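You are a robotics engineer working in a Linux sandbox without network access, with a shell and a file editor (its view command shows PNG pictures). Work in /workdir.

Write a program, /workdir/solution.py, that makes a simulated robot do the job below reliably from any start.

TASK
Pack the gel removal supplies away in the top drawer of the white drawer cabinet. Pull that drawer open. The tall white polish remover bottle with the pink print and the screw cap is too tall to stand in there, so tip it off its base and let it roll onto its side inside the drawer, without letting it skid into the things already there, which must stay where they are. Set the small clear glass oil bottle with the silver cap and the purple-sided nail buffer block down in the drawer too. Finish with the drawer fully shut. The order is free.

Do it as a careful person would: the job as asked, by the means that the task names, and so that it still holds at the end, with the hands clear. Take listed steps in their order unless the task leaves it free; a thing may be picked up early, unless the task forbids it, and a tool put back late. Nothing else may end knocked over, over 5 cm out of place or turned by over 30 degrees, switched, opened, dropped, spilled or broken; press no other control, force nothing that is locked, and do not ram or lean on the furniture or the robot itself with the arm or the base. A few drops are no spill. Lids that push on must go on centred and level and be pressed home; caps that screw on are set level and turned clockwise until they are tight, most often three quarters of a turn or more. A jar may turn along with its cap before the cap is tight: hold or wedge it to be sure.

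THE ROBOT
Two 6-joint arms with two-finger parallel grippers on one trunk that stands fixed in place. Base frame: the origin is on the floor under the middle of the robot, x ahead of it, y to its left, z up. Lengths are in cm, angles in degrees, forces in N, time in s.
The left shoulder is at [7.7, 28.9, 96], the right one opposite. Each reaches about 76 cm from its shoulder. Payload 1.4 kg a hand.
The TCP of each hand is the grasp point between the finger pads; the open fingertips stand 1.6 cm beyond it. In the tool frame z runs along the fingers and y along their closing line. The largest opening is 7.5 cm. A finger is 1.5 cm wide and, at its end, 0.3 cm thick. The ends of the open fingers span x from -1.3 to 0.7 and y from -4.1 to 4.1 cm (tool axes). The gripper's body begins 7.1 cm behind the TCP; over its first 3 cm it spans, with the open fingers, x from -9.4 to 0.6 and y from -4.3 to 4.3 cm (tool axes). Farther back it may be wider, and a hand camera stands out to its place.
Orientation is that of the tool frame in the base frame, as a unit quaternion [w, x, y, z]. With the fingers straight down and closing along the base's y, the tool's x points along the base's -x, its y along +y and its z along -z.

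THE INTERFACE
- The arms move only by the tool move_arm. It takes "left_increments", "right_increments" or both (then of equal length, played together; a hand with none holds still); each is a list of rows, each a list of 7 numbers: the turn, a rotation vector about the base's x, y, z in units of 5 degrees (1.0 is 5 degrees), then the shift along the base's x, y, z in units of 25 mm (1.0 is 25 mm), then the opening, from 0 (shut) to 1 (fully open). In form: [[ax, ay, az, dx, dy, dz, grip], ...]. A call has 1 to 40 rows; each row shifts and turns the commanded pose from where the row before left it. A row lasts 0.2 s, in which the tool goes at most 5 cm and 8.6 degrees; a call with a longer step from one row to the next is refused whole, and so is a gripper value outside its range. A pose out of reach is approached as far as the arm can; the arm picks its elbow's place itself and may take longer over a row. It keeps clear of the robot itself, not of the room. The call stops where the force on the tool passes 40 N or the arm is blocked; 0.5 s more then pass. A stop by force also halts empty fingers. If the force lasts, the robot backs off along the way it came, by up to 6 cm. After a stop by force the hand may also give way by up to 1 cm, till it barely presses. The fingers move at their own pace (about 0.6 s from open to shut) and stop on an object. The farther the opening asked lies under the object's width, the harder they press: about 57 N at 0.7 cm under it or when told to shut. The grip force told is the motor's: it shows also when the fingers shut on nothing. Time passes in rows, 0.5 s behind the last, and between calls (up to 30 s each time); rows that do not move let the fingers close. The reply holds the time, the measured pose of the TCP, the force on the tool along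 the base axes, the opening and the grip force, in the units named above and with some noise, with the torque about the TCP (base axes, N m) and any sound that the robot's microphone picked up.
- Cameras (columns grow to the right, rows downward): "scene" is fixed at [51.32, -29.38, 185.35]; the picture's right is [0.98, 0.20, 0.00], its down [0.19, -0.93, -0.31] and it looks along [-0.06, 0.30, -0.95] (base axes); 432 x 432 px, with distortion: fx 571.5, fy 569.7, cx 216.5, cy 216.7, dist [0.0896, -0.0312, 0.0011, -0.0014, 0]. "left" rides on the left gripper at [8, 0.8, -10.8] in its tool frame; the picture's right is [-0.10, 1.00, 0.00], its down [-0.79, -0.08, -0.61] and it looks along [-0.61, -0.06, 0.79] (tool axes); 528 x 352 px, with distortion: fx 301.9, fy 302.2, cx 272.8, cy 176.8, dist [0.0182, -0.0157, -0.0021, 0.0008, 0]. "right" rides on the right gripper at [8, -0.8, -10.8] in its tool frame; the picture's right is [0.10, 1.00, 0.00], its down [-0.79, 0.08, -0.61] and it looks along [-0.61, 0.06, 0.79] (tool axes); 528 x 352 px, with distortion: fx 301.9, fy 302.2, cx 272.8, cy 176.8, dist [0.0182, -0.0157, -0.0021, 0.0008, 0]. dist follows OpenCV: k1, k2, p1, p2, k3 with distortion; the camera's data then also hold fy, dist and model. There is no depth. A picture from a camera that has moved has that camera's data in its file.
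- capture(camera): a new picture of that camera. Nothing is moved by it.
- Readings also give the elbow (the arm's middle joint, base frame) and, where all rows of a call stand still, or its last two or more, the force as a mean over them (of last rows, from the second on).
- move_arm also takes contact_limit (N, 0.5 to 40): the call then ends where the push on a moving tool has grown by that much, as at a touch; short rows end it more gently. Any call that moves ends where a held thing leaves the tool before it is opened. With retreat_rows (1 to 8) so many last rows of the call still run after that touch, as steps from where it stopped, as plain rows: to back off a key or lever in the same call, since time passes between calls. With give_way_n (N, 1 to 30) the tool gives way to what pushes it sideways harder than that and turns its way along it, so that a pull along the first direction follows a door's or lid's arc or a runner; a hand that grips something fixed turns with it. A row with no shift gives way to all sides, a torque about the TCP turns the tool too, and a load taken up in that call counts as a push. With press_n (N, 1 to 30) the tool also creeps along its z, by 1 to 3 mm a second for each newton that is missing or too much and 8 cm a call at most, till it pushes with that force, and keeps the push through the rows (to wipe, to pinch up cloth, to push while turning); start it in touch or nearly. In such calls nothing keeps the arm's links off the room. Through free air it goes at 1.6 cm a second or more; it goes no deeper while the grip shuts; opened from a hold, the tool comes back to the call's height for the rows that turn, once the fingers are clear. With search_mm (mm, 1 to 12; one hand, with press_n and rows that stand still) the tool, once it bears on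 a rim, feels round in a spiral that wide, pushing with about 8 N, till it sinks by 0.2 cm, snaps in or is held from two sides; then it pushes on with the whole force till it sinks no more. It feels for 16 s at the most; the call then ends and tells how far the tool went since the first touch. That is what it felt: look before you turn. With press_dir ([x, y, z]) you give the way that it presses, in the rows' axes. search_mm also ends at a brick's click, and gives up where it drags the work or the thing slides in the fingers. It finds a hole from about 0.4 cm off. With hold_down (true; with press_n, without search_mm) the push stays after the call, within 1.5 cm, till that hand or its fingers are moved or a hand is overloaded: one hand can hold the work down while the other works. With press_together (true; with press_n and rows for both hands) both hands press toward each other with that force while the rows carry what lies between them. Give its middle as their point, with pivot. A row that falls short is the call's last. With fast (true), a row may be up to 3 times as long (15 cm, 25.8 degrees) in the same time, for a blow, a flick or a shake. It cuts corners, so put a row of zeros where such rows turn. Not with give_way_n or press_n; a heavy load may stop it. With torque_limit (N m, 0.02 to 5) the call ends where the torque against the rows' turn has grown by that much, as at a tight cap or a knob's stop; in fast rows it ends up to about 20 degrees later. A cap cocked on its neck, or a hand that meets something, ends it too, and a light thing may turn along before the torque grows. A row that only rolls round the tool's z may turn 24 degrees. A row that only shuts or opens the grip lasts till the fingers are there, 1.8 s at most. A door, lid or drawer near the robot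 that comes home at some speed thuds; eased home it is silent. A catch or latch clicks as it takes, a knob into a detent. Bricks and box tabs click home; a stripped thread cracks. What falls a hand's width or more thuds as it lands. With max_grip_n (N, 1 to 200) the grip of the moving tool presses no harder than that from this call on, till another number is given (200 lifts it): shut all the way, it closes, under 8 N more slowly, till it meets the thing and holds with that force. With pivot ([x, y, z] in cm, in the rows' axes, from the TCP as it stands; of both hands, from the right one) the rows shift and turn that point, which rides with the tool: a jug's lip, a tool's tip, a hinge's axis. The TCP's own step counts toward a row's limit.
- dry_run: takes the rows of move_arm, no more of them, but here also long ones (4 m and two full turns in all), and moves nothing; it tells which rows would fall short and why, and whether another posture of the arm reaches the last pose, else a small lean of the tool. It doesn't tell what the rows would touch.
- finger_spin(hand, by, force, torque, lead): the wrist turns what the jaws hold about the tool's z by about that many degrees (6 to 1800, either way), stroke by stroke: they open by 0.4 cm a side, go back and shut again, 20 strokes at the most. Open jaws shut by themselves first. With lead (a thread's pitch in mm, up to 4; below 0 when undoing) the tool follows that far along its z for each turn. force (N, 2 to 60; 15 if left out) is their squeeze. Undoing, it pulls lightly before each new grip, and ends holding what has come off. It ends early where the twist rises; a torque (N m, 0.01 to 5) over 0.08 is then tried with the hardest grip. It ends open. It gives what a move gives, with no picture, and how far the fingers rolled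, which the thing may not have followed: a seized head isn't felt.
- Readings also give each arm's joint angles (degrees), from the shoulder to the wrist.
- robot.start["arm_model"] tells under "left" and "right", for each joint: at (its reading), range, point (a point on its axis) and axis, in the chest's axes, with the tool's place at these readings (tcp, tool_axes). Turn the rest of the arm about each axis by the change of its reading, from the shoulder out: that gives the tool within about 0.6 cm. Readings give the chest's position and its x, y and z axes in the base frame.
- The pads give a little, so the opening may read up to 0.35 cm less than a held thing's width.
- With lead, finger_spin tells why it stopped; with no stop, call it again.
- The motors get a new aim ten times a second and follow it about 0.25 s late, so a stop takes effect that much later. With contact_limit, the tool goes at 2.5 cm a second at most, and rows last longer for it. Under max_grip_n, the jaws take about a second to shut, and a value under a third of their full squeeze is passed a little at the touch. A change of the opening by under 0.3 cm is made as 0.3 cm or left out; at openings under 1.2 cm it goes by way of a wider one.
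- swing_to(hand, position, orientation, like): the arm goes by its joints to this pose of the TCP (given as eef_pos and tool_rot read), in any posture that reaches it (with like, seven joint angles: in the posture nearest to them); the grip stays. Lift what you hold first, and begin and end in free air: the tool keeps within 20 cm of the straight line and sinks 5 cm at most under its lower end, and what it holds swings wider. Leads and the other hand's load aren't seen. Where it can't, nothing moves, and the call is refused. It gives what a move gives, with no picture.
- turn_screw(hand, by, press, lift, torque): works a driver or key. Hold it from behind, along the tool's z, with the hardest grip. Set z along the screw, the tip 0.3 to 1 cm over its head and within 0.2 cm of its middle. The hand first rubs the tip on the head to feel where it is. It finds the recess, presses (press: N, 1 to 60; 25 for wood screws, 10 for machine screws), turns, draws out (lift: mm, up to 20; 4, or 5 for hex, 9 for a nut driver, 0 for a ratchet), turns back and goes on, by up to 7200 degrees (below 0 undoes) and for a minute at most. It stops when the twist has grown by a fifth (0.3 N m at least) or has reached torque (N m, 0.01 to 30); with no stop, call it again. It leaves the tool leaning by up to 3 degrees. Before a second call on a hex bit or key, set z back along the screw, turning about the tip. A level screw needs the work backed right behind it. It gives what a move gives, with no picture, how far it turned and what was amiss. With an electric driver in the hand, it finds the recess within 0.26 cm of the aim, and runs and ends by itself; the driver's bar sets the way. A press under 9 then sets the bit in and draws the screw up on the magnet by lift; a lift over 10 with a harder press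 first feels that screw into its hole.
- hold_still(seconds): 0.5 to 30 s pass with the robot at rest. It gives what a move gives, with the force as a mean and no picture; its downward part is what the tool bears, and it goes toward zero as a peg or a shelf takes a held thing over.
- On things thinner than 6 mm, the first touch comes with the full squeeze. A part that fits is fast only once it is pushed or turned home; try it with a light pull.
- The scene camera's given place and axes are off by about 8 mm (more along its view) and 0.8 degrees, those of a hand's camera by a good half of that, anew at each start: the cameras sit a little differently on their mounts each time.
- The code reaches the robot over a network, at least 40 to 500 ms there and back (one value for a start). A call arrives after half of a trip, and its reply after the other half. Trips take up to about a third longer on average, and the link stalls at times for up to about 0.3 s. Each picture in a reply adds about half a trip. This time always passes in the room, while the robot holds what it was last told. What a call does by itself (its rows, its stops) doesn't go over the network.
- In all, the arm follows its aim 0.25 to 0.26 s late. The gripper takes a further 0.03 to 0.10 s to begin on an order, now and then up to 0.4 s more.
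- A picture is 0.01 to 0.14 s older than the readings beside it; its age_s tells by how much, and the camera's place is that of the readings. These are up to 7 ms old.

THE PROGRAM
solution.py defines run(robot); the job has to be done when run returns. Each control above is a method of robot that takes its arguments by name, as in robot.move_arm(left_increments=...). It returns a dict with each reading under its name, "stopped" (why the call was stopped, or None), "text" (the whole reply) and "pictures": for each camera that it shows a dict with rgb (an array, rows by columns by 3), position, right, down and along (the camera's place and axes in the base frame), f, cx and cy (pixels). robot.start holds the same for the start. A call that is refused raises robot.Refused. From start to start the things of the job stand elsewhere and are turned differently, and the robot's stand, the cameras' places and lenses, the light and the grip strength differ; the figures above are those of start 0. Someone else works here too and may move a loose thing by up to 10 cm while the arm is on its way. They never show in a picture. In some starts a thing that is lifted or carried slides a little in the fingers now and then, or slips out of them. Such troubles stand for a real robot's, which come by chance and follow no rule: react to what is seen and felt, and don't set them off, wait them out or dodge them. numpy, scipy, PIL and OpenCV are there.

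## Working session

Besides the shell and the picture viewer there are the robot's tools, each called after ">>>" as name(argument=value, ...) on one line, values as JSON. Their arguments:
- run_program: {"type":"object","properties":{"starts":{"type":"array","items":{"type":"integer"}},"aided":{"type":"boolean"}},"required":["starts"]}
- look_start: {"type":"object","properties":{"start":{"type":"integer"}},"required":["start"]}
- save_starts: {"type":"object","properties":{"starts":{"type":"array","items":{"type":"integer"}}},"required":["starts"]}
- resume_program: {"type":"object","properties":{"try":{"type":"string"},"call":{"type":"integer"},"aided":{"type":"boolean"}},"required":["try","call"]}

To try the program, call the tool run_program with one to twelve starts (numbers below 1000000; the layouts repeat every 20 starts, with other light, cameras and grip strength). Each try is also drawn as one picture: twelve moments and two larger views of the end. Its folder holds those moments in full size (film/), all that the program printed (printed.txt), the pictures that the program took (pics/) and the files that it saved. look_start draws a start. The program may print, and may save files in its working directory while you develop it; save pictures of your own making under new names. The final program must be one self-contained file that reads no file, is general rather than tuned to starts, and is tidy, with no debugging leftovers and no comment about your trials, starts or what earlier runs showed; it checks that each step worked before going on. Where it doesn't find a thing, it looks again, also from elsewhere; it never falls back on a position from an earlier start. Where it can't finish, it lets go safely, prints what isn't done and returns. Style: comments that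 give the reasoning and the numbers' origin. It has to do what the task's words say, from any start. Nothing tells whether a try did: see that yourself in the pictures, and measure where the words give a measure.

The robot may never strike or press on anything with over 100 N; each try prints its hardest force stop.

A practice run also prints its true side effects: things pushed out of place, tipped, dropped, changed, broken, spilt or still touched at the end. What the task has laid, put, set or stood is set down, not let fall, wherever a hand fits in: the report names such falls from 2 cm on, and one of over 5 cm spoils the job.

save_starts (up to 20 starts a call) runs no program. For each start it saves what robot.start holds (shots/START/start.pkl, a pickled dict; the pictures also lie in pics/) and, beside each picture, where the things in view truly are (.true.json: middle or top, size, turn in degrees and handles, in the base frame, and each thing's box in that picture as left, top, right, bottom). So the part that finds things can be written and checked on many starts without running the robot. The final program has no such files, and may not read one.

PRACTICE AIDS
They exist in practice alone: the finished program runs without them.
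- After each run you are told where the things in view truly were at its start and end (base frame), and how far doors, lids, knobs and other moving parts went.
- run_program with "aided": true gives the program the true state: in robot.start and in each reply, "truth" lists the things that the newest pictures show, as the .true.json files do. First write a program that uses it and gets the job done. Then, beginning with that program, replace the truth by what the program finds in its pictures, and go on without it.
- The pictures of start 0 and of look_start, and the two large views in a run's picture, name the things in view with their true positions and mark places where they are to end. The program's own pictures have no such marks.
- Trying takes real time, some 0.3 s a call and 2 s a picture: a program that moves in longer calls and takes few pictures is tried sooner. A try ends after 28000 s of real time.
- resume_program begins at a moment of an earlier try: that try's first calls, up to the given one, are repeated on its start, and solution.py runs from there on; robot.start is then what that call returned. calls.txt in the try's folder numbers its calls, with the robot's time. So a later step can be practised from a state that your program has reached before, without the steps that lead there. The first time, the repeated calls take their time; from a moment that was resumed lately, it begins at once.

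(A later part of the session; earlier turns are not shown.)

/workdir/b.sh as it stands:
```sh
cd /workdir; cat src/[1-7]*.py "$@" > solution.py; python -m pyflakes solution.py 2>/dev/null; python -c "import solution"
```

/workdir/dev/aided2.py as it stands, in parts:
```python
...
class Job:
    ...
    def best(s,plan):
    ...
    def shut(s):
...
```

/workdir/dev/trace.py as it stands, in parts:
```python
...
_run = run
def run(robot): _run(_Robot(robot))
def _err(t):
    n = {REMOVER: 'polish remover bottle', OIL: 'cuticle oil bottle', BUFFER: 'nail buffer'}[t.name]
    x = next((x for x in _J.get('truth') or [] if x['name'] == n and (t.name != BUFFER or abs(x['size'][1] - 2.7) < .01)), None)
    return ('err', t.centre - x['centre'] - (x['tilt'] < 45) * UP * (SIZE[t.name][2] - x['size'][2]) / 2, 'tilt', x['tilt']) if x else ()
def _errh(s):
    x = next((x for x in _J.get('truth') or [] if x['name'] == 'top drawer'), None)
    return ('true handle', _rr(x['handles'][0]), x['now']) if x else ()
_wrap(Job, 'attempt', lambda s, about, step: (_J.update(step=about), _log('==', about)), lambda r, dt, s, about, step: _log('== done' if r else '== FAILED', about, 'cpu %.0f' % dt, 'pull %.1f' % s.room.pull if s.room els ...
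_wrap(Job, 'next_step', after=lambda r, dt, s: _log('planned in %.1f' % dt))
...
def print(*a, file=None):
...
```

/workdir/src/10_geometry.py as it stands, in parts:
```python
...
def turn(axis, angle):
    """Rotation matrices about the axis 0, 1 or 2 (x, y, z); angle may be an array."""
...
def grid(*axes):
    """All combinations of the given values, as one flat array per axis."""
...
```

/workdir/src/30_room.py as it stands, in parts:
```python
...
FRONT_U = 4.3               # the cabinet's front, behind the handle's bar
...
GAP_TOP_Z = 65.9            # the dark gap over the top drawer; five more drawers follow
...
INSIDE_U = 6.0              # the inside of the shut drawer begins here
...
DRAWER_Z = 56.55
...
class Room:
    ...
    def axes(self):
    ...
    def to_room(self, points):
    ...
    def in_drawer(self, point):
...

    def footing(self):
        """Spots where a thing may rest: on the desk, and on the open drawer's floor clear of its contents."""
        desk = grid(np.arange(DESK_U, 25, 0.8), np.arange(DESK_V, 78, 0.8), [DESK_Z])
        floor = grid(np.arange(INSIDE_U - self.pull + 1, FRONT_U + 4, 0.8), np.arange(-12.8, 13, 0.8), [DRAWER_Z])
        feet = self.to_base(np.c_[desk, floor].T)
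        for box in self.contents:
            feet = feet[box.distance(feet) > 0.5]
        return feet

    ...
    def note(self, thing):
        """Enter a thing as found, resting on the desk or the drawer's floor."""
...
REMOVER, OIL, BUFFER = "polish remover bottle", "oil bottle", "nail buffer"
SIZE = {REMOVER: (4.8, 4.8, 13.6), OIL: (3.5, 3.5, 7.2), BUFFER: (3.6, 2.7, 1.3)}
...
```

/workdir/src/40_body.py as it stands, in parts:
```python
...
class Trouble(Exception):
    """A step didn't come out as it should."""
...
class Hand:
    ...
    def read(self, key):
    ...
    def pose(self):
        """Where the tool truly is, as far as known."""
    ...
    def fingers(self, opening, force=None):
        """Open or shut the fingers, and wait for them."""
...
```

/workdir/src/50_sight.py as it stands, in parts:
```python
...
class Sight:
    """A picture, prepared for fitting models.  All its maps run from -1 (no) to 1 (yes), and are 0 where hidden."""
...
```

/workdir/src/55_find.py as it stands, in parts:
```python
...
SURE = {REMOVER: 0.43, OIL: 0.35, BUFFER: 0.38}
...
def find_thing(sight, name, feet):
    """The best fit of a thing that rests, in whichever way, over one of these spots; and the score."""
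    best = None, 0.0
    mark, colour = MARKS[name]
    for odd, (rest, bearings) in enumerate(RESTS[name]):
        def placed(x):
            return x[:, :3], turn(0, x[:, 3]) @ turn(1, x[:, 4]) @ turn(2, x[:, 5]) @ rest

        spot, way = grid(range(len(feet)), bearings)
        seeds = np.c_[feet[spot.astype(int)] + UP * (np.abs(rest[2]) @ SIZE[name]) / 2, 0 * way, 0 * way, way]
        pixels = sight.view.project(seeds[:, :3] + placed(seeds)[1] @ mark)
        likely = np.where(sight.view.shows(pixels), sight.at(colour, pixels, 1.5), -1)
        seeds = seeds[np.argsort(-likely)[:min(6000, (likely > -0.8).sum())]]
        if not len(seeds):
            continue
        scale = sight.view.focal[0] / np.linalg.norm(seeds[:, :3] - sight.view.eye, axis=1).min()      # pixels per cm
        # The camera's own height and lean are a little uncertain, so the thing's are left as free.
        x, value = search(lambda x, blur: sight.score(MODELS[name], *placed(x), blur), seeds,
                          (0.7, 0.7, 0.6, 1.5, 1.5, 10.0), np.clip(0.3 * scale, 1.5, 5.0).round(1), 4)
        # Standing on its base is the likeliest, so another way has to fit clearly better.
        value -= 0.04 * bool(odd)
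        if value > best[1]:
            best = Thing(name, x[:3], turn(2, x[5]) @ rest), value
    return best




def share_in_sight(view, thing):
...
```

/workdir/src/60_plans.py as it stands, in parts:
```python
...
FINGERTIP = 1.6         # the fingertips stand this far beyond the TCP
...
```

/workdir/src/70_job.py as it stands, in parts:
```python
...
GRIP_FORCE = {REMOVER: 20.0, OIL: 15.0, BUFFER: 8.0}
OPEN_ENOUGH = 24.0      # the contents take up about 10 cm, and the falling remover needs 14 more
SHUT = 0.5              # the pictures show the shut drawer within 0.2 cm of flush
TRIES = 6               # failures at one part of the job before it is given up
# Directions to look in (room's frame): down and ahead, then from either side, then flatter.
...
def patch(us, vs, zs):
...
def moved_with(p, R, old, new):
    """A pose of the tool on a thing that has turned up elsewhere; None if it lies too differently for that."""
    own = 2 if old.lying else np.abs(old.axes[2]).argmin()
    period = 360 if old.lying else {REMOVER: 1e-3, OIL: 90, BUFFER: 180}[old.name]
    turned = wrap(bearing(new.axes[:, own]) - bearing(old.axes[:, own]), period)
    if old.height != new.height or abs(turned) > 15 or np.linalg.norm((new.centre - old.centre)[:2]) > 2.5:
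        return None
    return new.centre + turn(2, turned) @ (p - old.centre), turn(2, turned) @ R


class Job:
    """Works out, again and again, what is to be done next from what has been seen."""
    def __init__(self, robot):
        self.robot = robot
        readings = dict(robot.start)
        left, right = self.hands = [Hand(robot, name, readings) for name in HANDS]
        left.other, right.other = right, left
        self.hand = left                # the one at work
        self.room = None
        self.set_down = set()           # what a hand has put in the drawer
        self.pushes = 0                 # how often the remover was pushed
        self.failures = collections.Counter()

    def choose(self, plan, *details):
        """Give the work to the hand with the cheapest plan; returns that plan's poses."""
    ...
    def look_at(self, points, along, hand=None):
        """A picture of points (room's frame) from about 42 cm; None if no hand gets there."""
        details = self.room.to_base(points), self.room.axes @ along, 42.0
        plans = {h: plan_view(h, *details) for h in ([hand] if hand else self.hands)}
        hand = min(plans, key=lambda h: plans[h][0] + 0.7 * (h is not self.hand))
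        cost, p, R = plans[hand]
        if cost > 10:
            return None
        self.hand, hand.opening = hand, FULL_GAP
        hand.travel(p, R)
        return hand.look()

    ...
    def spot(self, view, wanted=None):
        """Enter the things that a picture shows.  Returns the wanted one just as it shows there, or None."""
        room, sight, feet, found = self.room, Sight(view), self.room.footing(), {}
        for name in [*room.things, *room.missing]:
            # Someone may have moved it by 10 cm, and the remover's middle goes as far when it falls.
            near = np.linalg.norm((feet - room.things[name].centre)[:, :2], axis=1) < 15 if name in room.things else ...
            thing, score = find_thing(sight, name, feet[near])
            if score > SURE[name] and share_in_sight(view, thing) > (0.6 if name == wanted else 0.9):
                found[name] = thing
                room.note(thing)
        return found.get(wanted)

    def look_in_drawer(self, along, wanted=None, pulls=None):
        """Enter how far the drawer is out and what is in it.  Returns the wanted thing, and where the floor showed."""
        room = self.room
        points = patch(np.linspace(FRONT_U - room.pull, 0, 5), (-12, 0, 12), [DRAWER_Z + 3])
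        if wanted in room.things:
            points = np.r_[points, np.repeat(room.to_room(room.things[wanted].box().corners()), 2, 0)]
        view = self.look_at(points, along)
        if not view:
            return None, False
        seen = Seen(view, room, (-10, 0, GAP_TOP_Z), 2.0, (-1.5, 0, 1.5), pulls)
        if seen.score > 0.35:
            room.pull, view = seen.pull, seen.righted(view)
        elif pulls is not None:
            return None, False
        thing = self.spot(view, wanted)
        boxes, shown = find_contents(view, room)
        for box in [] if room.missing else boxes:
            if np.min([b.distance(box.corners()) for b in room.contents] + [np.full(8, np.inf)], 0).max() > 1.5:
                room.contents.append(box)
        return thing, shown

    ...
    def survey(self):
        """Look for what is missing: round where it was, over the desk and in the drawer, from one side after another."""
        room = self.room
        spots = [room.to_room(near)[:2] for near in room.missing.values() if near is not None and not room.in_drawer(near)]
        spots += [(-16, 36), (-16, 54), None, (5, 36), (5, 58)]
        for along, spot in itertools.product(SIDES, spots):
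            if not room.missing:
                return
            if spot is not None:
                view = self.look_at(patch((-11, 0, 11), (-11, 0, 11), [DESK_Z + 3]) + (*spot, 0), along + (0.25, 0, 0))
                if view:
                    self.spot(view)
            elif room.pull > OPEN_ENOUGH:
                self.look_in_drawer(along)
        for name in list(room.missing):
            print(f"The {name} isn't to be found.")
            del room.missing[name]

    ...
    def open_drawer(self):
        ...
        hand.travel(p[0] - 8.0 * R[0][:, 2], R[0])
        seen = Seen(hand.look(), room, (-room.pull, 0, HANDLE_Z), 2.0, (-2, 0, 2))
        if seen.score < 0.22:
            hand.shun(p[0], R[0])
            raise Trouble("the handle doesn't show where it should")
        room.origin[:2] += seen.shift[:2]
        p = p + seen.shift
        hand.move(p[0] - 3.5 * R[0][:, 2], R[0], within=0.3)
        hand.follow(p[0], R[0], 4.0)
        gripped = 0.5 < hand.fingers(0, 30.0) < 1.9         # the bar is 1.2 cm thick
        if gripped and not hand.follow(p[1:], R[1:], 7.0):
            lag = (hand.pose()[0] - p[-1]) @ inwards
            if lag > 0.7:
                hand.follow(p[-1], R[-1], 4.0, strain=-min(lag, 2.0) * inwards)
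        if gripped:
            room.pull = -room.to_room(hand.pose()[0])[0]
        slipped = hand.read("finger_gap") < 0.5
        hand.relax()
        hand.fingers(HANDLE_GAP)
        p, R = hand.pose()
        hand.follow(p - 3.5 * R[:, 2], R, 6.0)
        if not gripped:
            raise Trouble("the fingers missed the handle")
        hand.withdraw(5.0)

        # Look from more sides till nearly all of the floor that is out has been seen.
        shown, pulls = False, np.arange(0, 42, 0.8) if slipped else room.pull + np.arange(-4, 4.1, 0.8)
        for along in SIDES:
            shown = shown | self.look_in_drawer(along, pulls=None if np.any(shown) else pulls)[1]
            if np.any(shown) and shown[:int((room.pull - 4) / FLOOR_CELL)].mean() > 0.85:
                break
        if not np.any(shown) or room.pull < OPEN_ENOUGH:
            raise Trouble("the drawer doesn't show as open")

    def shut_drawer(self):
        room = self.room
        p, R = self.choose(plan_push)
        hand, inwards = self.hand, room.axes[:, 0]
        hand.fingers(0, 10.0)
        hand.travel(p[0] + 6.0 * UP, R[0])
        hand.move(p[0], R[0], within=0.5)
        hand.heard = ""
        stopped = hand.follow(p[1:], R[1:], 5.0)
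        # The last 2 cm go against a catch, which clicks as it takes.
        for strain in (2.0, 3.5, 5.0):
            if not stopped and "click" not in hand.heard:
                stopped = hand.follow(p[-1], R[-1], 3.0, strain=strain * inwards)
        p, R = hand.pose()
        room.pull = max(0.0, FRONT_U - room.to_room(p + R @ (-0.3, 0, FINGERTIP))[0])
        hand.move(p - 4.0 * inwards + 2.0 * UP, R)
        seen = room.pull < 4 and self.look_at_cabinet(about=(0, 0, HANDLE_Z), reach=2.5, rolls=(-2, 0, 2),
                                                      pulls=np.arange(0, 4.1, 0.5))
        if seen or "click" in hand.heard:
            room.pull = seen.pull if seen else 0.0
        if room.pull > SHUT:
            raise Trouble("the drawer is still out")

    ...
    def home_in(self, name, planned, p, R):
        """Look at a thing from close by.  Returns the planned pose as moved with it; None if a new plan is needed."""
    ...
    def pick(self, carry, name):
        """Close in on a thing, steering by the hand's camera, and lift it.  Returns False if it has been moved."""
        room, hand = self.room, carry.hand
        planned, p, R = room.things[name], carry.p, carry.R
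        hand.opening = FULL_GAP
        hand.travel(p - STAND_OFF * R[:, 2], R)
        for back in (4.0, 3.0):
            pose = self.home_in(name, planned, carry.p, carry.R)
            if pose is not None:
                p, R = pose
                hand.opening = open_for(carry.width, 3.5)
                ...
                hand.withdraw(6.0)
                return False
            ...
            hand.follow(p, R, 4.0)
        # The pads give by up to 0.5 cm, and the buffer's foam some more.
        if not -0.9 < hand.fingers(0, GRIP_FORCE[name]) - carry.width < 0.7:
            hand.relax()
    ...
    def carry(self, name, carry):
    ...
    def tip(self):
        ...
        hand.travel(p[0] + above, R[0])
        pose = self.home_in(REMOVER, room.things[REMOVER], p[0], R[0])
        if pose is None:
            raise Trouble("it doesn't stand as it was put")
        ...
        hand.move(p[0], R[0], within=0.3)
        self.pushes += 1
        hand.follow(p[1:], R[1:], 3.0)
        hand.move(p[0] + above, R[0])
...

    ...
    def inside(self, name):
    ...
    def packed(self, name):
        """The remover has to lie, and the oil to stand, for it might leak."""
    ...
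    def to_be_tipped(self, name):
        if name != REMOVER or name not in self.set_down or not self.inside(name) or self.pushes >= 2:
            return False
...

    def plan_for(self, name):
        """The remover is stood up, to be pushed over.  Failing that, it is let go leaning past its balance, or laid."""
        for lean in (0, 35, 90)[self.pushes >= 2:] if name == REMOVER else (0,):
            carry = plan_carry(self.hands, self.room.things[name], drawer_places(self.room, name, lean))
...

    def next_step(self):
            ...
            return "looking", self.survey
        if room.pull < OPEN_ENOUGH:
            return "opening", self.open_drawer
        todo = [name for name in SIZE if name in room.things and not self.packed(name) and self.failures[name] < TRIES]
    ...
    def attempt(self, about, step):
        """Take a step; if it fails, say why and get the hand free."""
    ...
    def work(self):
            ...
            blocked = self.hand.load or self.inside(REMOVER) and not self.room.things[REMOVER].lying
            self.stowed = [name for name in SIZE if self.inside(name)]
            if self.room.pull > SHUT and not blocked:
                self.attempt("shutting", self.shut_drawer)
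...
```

```bash
cd /workdir && cut -c1-230 runs/020_start20/log.txt
```

```text
0 mounts [array([-0.76,  0.1 ,  0.9 ]), array([-0.39,  0.29,  0.28])]
0 == finding the cabinet
0   room 0.57 (array([ 62.88, -17.85,   0.  ]), 0.2526014270472352)
9 look 0 left at [-22.18   7.86  73.73] z [ 0.5  -0.   -0.87]
9   seen 0.47 [ 1.5  -0.77  1.49] [-2.32 -1.42  2.28] pull 0.0 true handle [ 1.12 -0.15 60.7 ] 0.0
22 look 1 right at [-23.51   3.69  71.83] z [ 0.5   0.   -0.87]
22   seen 0.47 [0.57 1.21 0.85] [ 1.28 -1.33 -0.13] pull -0.0 true handle [ 0.48  0.88 60.7 ] 0.0
22 == done finding the cabinet cpu 6 pull 0.0 {}
22 planned in 0.0
22 == looking
29 look 2 right at [-35.78  27.6   99.14] z [ 0.44  0.25 -0.87]
29    pol 0.39 no [ 7.66 12.92 63.49] h 13.6 yaw -3 sight 0.97 err [ 14.95 -31.48 -19.26] tilt 0
29    oil 0.43 ok [-15.15  45.67  80.28] h 7.2 yaw -2 sight 1.00 err [0.29 0.87 0.68] tilt 0
29    nai 0.60 ok [-19.61  37.44  76.81] h 1.3 yaw 21 sight 1.00 err [0.47 1.02 0.21] tilt 0
41 look 3 left at [-31.18  55.08 105.34] z [ 0.31  0.18 -0.93]
41    oil 0.55 ok [-16.6   45.5   79.55] h 7.2 yaw -0 sight 1.00 err [-1.15  0.69 -0.05] tilt 0
41    nai 0.59 ok [-20.93  36.96  75.92] h 1.3 yaw 22 sight 1.00 err [-0.84  0.53 -0.68] tilt 0
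41    pol 0.60 ok [-8.12 45.11 82.19] h 13.6 yaw -7 sight 1.00 err [-0.98  0.64 -0.56] tilt 0
41 == done looking cpu 5 pull 0.0 {'oil': (array([-16.6,  45.5,  79.6]), np.False_), 'nai': (array([-20.93,  36.96,  76.65]), False), 'pol': (array([-8.12, 45.11, 82.8 ]), np.False_)}
41 planned in 0.0
41 == opening
52 look 4 right at [-4.49  0.01 67.23] z [ 0.58  0.   -0.82]
52   seen 0.37 [ 0.21 -0.07  0.52] [ 0.01  0.4  -0.08] pull -0.0 true handle [ 0.36  0.03 60.7 ] 0.0
61 fingers right (0, 30.0) -> 1.26 at [ 0.26  0.01 61.36] slack [-0.06  0.04 -0.12]
75 fingers right (3.6,) -> 3.63 at [-36.43   0.46  61.37] slack [-0.06  0.04 -0.12]
82 look 5 right at [-20.25   0.07  88.72] z [-0.16  0.09 -0.98]
82   seen 0.39 [-0.4  -0.17 -0.54] [ 0.08 -0.48  0.05] pull 36.5 true handle [-35.96   0.26  60.7 ] 36.12
82   contents [(array([-19.1 ,  -6.25]), array([4.4 , 3.15])), (array([-22.91,   4.37]), array([10.36,  4.3 ])), (array([-24.06,  -6.18]), array([3.25, 4.37]))]
82 == done opening cpu 5 pull 36.5 {'oil': (array([-16.81,  45.56,  79.6 ]), np.False_), 'nai': (array([-21.14,  37.03,  76.65]), False), 'pol': (array([-8.34, 45.18, 82.8 ]), np.False_)}
82 plan polish remover bottle cost 0.5 ('left', array([ 0.35, -0.35, -0.87]), np.float64(4.8), 'lean', 0.0, 'z', 63)
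82 planned in 0.3
82 == polish remover bottle
92 look 6 left at [-11.36  48.34  91.98] z [ 0.36 -0.35 -0.87]
92    pol 0.59 ok [-7.66 44.27 82.46] h 13.6 yaw -1 sight 0.91 err [-0.3  -0.27 -0.29] tilt 0
98 look 7 left at [-8.92 45.8  87.21] z [ 0.36 -0.35 -0.86]
98    oil 0.24 no [-15.88  41.53  79.06] h 7.2 yaw 66 sight 0.62 err [-0.21 -3.35 -0.54] tilt 0
98    pol 0.55 ok [-7.5  44.36 82.63] h 13.6 yaw 12 sight 0.93 err [-0.14 -0.18 -0.12] tilt 0
109 fingers left (0, 20.0) -> 4.44 at [-7.08 44.43 83.94] slack [ 0.12 -0.01  0.08]
123 touched [ 0.37 -0.37  0.35] F [-8.7, 9.3, 5.7]
127 fingers left (6.84,) -> 6.81 at [-13.39   7.06  64.93] slack [ 0.12 -0.01  0.08]
130 == done polish remover bottle cpu 4 pull 36.5 {'oil': (array([-16.81,  45.56,  79.6 ]), np.False_), 'nai': (array([-21.14,  37.03,  76.65]), False), 'pol': (array([-13.59,   7.11,  63.35]), np.False_)}
130 planned in 0.0
130 == polish remover bottle
140 look 8 right at [-21.05   6.97  72.94] z [ 0.64  0.   -0.76]
140    nai 0.33 no [-13.32  24.18  78.38] h 3.6 yaw 44 sight 0.15 err [  7.03 -12.28   1.78] tilt 0
140    pol 0.62 ok [-12.98   8.75  63.76] h 13.6 yaw -7 sight 0.90 err [0.04 0.59 0.41] tilt 0
145 fingers right (1.7,) -> 1.7 at [-21.08   6.96  72.91] slack [ 0.    0.05 -0.02]
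152   SEND right None ['heard: thud'] at [-8.85  8.86 69.32]
159 look 9 right at [-20.57   4.18  90.48] z [-0.04  0.17 -0.98]
159   seen 0.57 [-0.03  0.07 -0.43] [-0.05 -0.7  -0.15] pull 36.5 true handle [-35.96   0.26  60.7 ] 36.11
159    pol 0.55 ok [-5.75 11.36 58.71] h 4.8 yaw 11 sight 1.00 err [ 0.26  0.03 -0.19] tilt 90
159   contents [(array([-19.23,  -6.25]), array([4.4, 3.4])), (array([-22.97,   4.09]), array([10.33,  4.31])), (array([-24.1 ,  -6.25]), array([4.4 , 3.15]))]
159 == done polish remover bottle cpu 3 pull 36.5 {'oil': (array([-16.81,  45.56,  79.6 ]), np.False_), 'nai': (array([-21.14,  37.03,  76.65]), False), 'pol': (array([-5.75, 11.36, 58.95]), np.True_)}
159 plan oil bottle cost 2.5 ('left', array([ 0., -0., -1.]), np.float64(3.5), 'lean', 0, 'z', 80)
159 plan nail buffer cost 1.5 ('right', array([ 0.53,  0.21, -0.82]), np.float64(2.7), 'lean', 0.0, 'z', 57)
159 planned in 3.3
159 == nail buffer
168 look 10 right at [-26.61  34.87  85.26] z [ 0.54  0.22 -0.81]
168    oil 0.36 ok [-14.35  46.47  79.99] h 7.2 yaw -8 sight 0.76 err [1.31 1.6  0.39] tilt 0
168    nai 0.65 ok [-20.01  37.58  77.25] h 1.3 yaw 19 sight 1.00 err [0.28 1.09 0.65] tilt 0
173 PRINT nail buffer: it has been moved
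176 == FAILED nail buffer cpu 2 pull 36.5 {'oil': (array([-16.81,  45.56,  79.6 ]), np.False_), 'nai': (array([-20.01,  37.58,  76.65]), False), 'pol': (array([-5.75, 11.36, 58.95]), np.True_)}
176 plan oil bottle cost 2.5 ('left', array([ 0.,  0., -1.]), np.float64(3.5), 'lean', 0, 'z', 80)
176 plan nail buffer cost 2.9 ('left', array([ 0., -0., -1.]), np.float64(3.6), 'lean', 0, 'z', 77)
176 planned in 6.6
176 == nail buffer
193 look 11 left at [-20.01  37.94  86.43] z [-0.    0.01 -1.  ]
193    oil 0.23 no [-16.48  43.96  77.48] h 3.5 yaw -91 sight 0.56 err [-0.81 -0.91 -2.12] tilt 0
193    nai 0.70 ok [-20.72  36.48  76.47] h 1.3 yaw 20 sight 1.00 err [-0.42 -0.02 -0.13] tilt 0
197 look 12 left at [-20.63  36.62  81.36] z [-0. -0. -1.]
197    nai 0.73 ok [-20.64  36.26  76.56] h 1.3 yaw 21 sight 1.00 err [-0.34 -0.23 -0.04] tilt 0
204 touched [ 0.09 -0.13  0.17] F [0.5, 0.1, 3.8]
211 fingers left (0, 8.0) -> 2.77 at [-20.64  36.36  77.71] slack [ 0.07 -0.13  0.16]
222 touched [ 0.03 -0.03 -0.11] F [-3.6, 2.2, 4.7]
226 fingers left (5.17,) -> 5.18 at [-20.96  28.74  77.79] slack [ 0.07 -0.13  0.16]
229 == done nail buffer cpu 4 pull 36.5 {'oil': (array([-16.81,  45.56,  79.6 ]), np.False_), 'pol': (array([-5.75, 11.36, 58.95]), np.True_), 'nai': (array([-20.97,  28.67,  76.65]), False)}
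229 plan oil bottle cost 3.3 ('left', array([ 0., -0., -1.]), np.float64(3.5), 'lean', 0, 'z', 80)
229 plan nail buffer cost 0.4 ('right', array([ 0.3 ,  0.17, -0.94]), np.float64(2.7), 'lean', 0.0, 'z', 57)
229 planned in 3.8
229 == nail buffer
241 look 13 right at [-24.26  26.82  86.18] z [ 0.29  0.17 -0.94]
241    oil 0.29 no [-20.78  32.32  77.31] h 3.5 yaw -62 sight 0.95 err [ -5.06 -12.57  -2.29] tilt 0
241    nai 0.68 ok [-20.6   29.83  76.94] h 1.3 yaw 30 sight 1.00 err [0.03 0.93 0.34] tilt 0
246 look 14 right at [-22.29  28.83  81.64] z [ 0.3   0.18 -0.94]
246    nai 0.62 ok [-20.48  29.7   77.1 ] h 1.3 yaw 30 sight 1.00 err [0.14 0.8  0.5 ] tilt 0
253 touched [0.11 0.04 0.2 ] F [-6.6, -6.9, 2.3]
259 fingers right (0, 8.0) -> 2.04 at [-20.84  29.67  78.42] slack [ 0.11  0.04 -0.03]
276 touched [ 0.19 -0.07 -0.08] F [-7.3, -0.8, 9.1]
279 fingers right (4.4399999999999995,) -> 4.44 at [-12.47  -0.02  58.6 ] slack [ 0.11  0.04 -0.03]
285 look 15 right at [-17.96   0.9   87.39] z [-0.12  0.13 -0.98]
285   seen 0.45 [-0.3   0.02 -0.33] [ 0.07 -0.3   0.01] pull 36.5 true handle [-35.96   0.26  60.7 ] 36.1
285    pol 0.54 ok [-5.69 11.28 58.68] h 4.8 yaw 11 sight 1.00 err [ 0.22 -0.05 -0.22] tilt 90
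285    nai 0.59 ok [-12.65  -0.54  57.04] h 1.3 yaw 0 sight 1.00 err [ 0.01 -0.1  -0.16] tilt 0
285   contents [(array([-19.1 ,  -6.25]), array([4.4 , 3.15])), (array([-22.87,   3.39]), array([8.77, 4.25])), (array([-24.01,  -6.25]), array([3.22, 4.43]))]
285 == done nail buffer cpu 6 pull 36.5 {'oil': (array([-16.81,  45.56,  79.6 ]), np.False_), 'pol': (array([-5.69, 11.28, 58.95]), np.True_), 'nai': (array([-12.65,  -0.54,  57.2 ]), False)}
285 plan oil bottle cost 2.5 ('left', array([ 0., -0., -1.]), np.float64(3.5), 'lean', 0, 'z', 80)
285 planned in 2.7
285 == oil bottle
297 look 16 left at [-16.94  45.74  87.92] z [-0.  0. -1.]
297    oil 0.53 ok [-15.98  44.77  79.75] h 7.2 yaw -1 sight 1.00 err [-0.32 -0.11  0.15] tilt 0
302 look 17 left at [-15.89  44.74  83.31] z [ 0. -0. -1.]
302    oil 0.53 ok [-15.84  44.64  79.7 ] h 7.2 yaw -1 sight 1.00 err [-0.17 -0.24  0.1 ] tilt 0
315 fingers left (0, 15.0) -> 3.48 at [-15.8   44.68  79.02] slack [ 0.06 -0.08  0.28]
330 touched [0.05 0.08 0.4 ] F [-2.0, 1.0, 4.9]
333 fingers left (5.88,) -> 5.88 at [-21.01  28.77  79.42] slack [ 0.06 -0.08  0.28]
336 == done oil bottle cpu 3 pull 36.5 {'pol': (array([-5.69, 11.28, 58.95]), np.True_), 'nai': (array([-12.65,  -0.54,  57.2 ]), False), 'oil': (array([-20.96,  28.79,  79.6 ]), np.False_)}
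336 plan oil bottle cost 0.2 ('right', array([ 0.17,  0.3 , -0.94]), np.float64(3.5), 'lean', 0.0, 'z', 60)
336 planned in 1.2
336 == oil bottle
348 look 18 right at [-22.58  26.17  87.34] z [ 0.17  0.3  -0.94]
348    oil 0.52 ok [-21.1   29.71  80.12] h 7.2 yaw 61 sight 1.00 err [-0.17  1.01  0.52] tilt 0
351 look 19 right at [-21.78  28.45  83.32] z [ 0.16  0.3  -0.94]
351    oil 0.48 ok [-21.12  29.8   80.17] h 7.2 yaw 60 sight 1.00 err [-0.2   1.1   0.57] tilt 0
362 fingers right (0, 15.0) -> 3.48 at [-21.07  29.81  79.25] slack [-0.18 -0.05 -0.31]
378 touched [ 0.34  0.18 -0.07] F [-10.7, 0.1, 7.6]
382 fingers right (5.88,) -> 5.88 at [-7.54 -7.36 59.31] slack [-0.18 -0.05 -0.31]
390 look 20 right at [-21.8   -3.22  86.9 ] z [-0.18  0.04 -0.98]
390   seen 0.24 [-0.15 -0.08 -0.75] [-0.36 -0.04 -0.28] pull 36.5 true handle [-35.96   0.26  60.7 ] 36.1
390    pol 0.36 no [-6.42 10.98 58.97] h 4.8 yaw 8 sight 0.44 err [-0.51 -0.36  0.07] tilt 90
390    nai 0.61 ok [-13.17  -0.45  57.02] h 1.3 yaw 1 sight 1.00 err [-0.51 -0.01 -0.18] tilt 0
390    oil 0.53 ok [-8.29 -7.62 60.44] h 7.2 yaw 2 sight 1.00 err [-0.7   0.04  0.34] tilt 0
390   contents [(array([-19.6 ,  -6.25]), array([4.4 , 3.15])), (array([-23.29,   4.35]), array([10.23,  4.28])), (array([-24.45,  -6.23]), array([3.22, 4.21]))]
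390 == done oil bottle cpu 5 pull 36.5 {'pol': (array([-5.69, 11.28, 58.95]), np.True_), 'nai': (array([-13.17,  -0.45,  57.2 ]), False), 'oil': (array([-8.29, -7.62, 60.15]), np.False_)}
390 planned in 0.0
390 == shutting
400 fingers right (0, 10.0) -> 0.0 at [-22.05  -3.2   86.94] slack [-0.08 -0.02 -0.11]
419   SEND right None ['heard: click'] at [ 3.28  0.36 63.72]
425 look 21 right at [-23.34   3.8   72.11] z [ 0.5   0.01 -0.87]
425   seen 0.49 [-0.19  0.17  0.34] [ 0.08 -0.05 -0.07] pull -0.1 true handle [ 0.14  0.1  60.7 ] 0.0
425 == done shutting cpu 3 pull -0.1 {'pol': (array([-5.69, 11.28, 58.95]), np.True_), 'nai': (array([-13.17,  -0.45,  57.2 ]), False), 'oil': (array([-8.29, -7.62, 60.15]), np.False_)}
425 == parking
425 == done parking cpu 0 pull -0.1 {'pol': (array([-5.69, 11.28, 58.95]), np.True_), 'nai': (array([-13.17,  -0.45,  57.2 ]), False), 'oil': (array([-8.29, -7.62, 60.15]), np.False_)}
425 == parking
432 == done parking cpu 0 pull -0.1 {'pol': (array([-5.69, 11.28, 58.95]), np.True_), 'nai': (array([-13.17,  -0.45,  57.2 ]), False), 'oil': (array([-8.29, -7.62, 60.15]), np.False_)}
```

View /workdir/runs/020_start20/film.png

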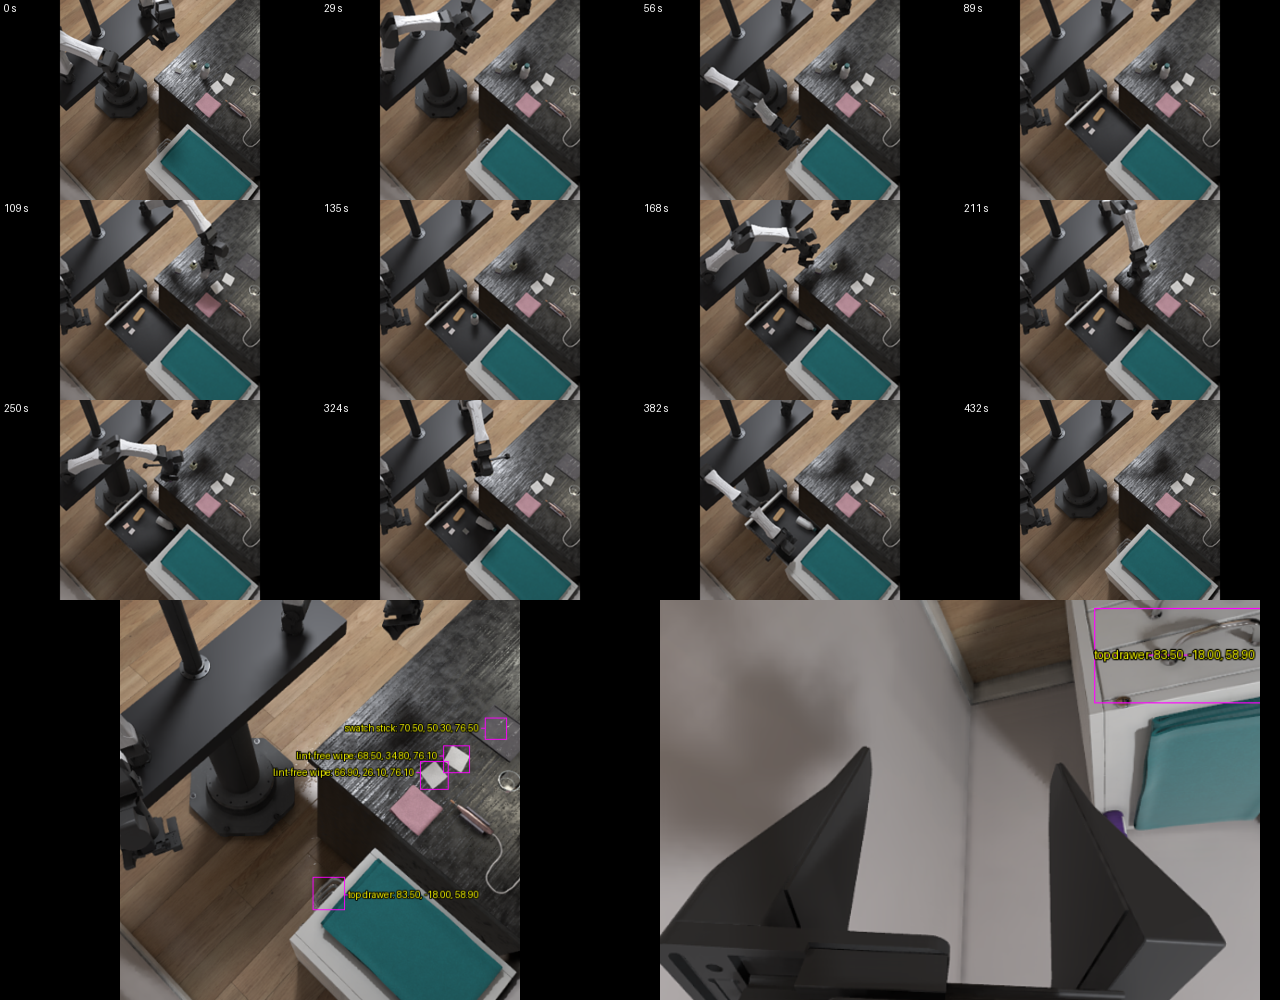

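```bash
cd /workdir && cat > dev/ed.py <<'EOF'
import os; os.chdir('/workdir')
def sub(f,*pairs):
    s=open(f).read()
    for a,b in pairs:
        assert s.count(a)==1,(f,a,s.count(a))
        s=s.replace(a,b)
    open(f,'w').write(s)
EOF
python - <<'EOF'
import sys; sys.path.insert(0,'/workdir/dev')
from ed import sub
sub('src/30_room.py',
('''        floor = grid(np.arange(INSIDE_U - self.pull + 1, FRONT_U + 4, 0.8), np.arange''','''        floor = grid(np.arange(INSIDE_U - self.pull + 1, FRONT_U + 2, 0.8), np.arange'''),
('''    def footing(self):''','''    def slide(self, pull):
        """The drawer has moved, with all that is in it."""
        for body in self.contents + [t for t in self.things.values() if self.in_drawer(t.centre)]:
            body.centre += (self.pull - pull) * self.axes[:, 0]
        self.pull = pull

    def footing(self):'''))
sub('src/55_find.py',
('''        value -= 0.04 * bool(odd)
        if value > best[1]:''','''        value -= 0.04 * bool(odd)
        if value > best[1] and np.abs(seeds[:, 2] - x[2]).min() < 2.8:'''))
sub('src/70_job.py',
('''        self.set_down = set() ''','''        self.opened = False             # the drawer is out, and its contents are known
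        self.set_down = set() '''),
('''# how often the remover was pushed''','''# tries at pushing the remover over'''),
('''from about 42 cm''','''from about 45 cm'''),('''@ along, 42.0''','''@ along, 45.0'''),
('''        room, sight, feet, found = self.room, Sight(view), self.room.footing(), {}
        for name in [*room.things, *room.missing]:
            # Someone may have moved it by 10 cm, and the remover's middle goes as far when it falls.
            near = np.linalg.norm((feet - room.things[name].centre)[:, :2], axis=1) < 15 if name in room.things else ...
            thing, score = find_thing(sight, name, feet[near])
            if score > SURE[name] and share_in_sight(view, thing) > (0.6 if name == wanted else 0.9):
                found[name] = thing
                room.note(thing)
        return found.get(wanted)
''','''        room, sight, feet, found = self.room, Sight(view), self.room.footing(), {}
        for name in [*room.things, *room.missing]:
            # Someone may have moved it by 10 cm, and the remover's middle goes as far when it falls.
            near = np.linalg.norm((feet - room.things[name].centre)[:, :2], axis=1) < 15 if name in room.things else ...
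            thing, score = find_thing(sight, name, feet[near])
            # What merely happens to be in the picture has to show whole, and more surely.
            spare, whole = (0.0, 0.6) if name == wanted else (0.04, 0.9)
            if score > SURE[name] + spare and share_in_sight(view, thing) > whole:
                found[name] = thing
        if wanted in found and not self.inside(wanted):
            # A small difference is one between the views, and holds for the neighbours too.
            shift = (found[wanted].centre - room.things[wanted].centre) * (1, 1, 0)
            for name, thing in room.things.items():
                thing.centre += shift * (np.linalg.norm(shift) < ASTRAY and not self.inside(name))
        for thing in found.values():
            room.note(thing)
        return found.get(wanted)
'''),
('''        points = patch(np.linspace(FRONT_U - room.pull, 0, 5), (-12, 0, 12), [DRAWER_Z + 3])
''','''        points = np.r_[patch(np.linspace(FRONT_U - room.pull, 0, 5), (-12, 0, 12), [DRAWER_Z + 3]),
                       patch([2 - room.pull], (-12, 0, 12), [GAP_TOP_Z])]
'''),
('''(new.centre - old.centre)[:2]) > 2.5:''','''(new.centre - old.centre)[:2]) > ASTRAY:'''),
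('''TRIES = 6 ''','''ASTRAY = 3.0            # two views of one thing differ by less, for all the play in the arms
TRIES = 6 '''),
('''    return new.centre + turn(2, turned) @ (p - old.centre), turn(2, turned) @ R''','''    return new.centre + turn(2, turned) @ (p - old.centre), turn(2, turned) @ R'''),
('''        planned, p, R = room.things[name], carry.p, carry.R
''','''        planned, p, R = copy.deepcopy(room.things[name]), carry.p, carry.R
'''),
('''        pose = self.home_in(REMOVER, room.things[REMOVER], p[0], R[0])
''','''        pose = self.home_in(REMOVER, copy.deepcopy(room.things[REMOVER]), p[0], R[0])
'''),
('''        if gripped:
            room.pull = -room.to_room(hand.pose()[0])[0]
''','''        if gripped:
            room.slide(-room.to_room(hand.pose()[0])[0])
        enough = OPEN_ENOUGH if self.failures["opening"] else -room.to_room(p[-1])[0] - 3.0
'''),
('''        if not np.any(shown) or room.pull < OPEN_ENOUGH:
            raise Trouble("the drawer doesn't show as open")
''','''        if not np.any(shown) or room.pull < enough:
            raise Trouble("the drawer doesn't show as open")
        self.opened = True
'''),
('''        room.pull = max(0.0, FRONT_U - room.to_room(p + R @ (-0.3, 0, FINGERTIP))[0])
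''','''        room.slide(max(0.0, FRONT_U - room.to_room(p + R @ (-0.3, 0, FINGERTIP))[0]))
'''),
('''            room.pull = seen.pull if seen else 0.0
''','''            room.slide(seen.pull if seen else 0.0)
'''),
('''        # The pads give by up to 0.5 cm, and the buffer's foam some more.
        if not -0.9 < hand.fingers(0, GRIP_FORCE[name]) - carry.width < 0.7:''','''        # The buffer's foam gives by a quarter; the bottles' caps are under 0.6 of their width.
        if not 0.62 * carry.width < hand.fingers(0, GRIP_FORCE[name]) < carry.width + 0.7:'''),
('''        room = self.room
        p, R = self.choose(plan_tip)
''','''        room = self.room
        self.pushes += 1
        p, R = self.choose(plan_tip)
'''),
('''        self.pushes += 1
        hand.follow''','''        hand.follow'''),
('''not self.inside(name) or self.pushes >= 2:''','''not self.inside(name) or self.pushes >= PUSHES:'''),
('''[self.pushes >= 2:]''','''[self.pushes >= PUSHES:]'''),
('''TRIES = 6 ''','''PUSHES = 3              # tries at pushing the remover over before it is tipped in the fingers
TRIES = 6 '''),
('''        if room.pull < OPEN_ENOUGH:
            return "opening"''','''        if not self.opened:
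            return "opening"'''),
('''            elif room.pull > OPEN_ENOUGH:''','''            elif self.opened:'''),
('''            self.stowed = [name for name in SIZE if self.inside(name)]
''',''),
('''

def run(robot):
    job = Job(robot)
    job.work()
    for hand in job.hands:
        job.hand = hand
        job.attempt("parking", hand.park)
''','''
    def leave(self):
        for self.hand in self.hand, self.hand.other:
            if not self.attempt("parking", self.hand.park):
                self.attempt("parking", self.hand.park)

    def undone(self):
        if self.room is None:
            return ["the cabinet wasn't found, so nothing is packed"]
        left = [f"the {name} isn't packed as it should be" for name in SIZE if not self.packed(name)]
        return left + ["the drawer isn't shut"] * (self.room.pull > SHUT)


def run(robot):
    job = Job(robot)
    job.work()
    job.leave()
    undone = job.undone()
    print("Not done: " + "; ".join(undone) + "." if undone else "All three things are in the drawer, and it is shut.")
'''))
EOF
sed -i 's/\* (self.room.pull > SHUT)/* bool(self.room.pull > SHUT)/; s/\[self.pushes >= PUSHES:\]/[int(self.pushes >= PUSHES):]/' src/70_job.py; sh b.sh dev/trace.py
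```

```text
(no output)
```

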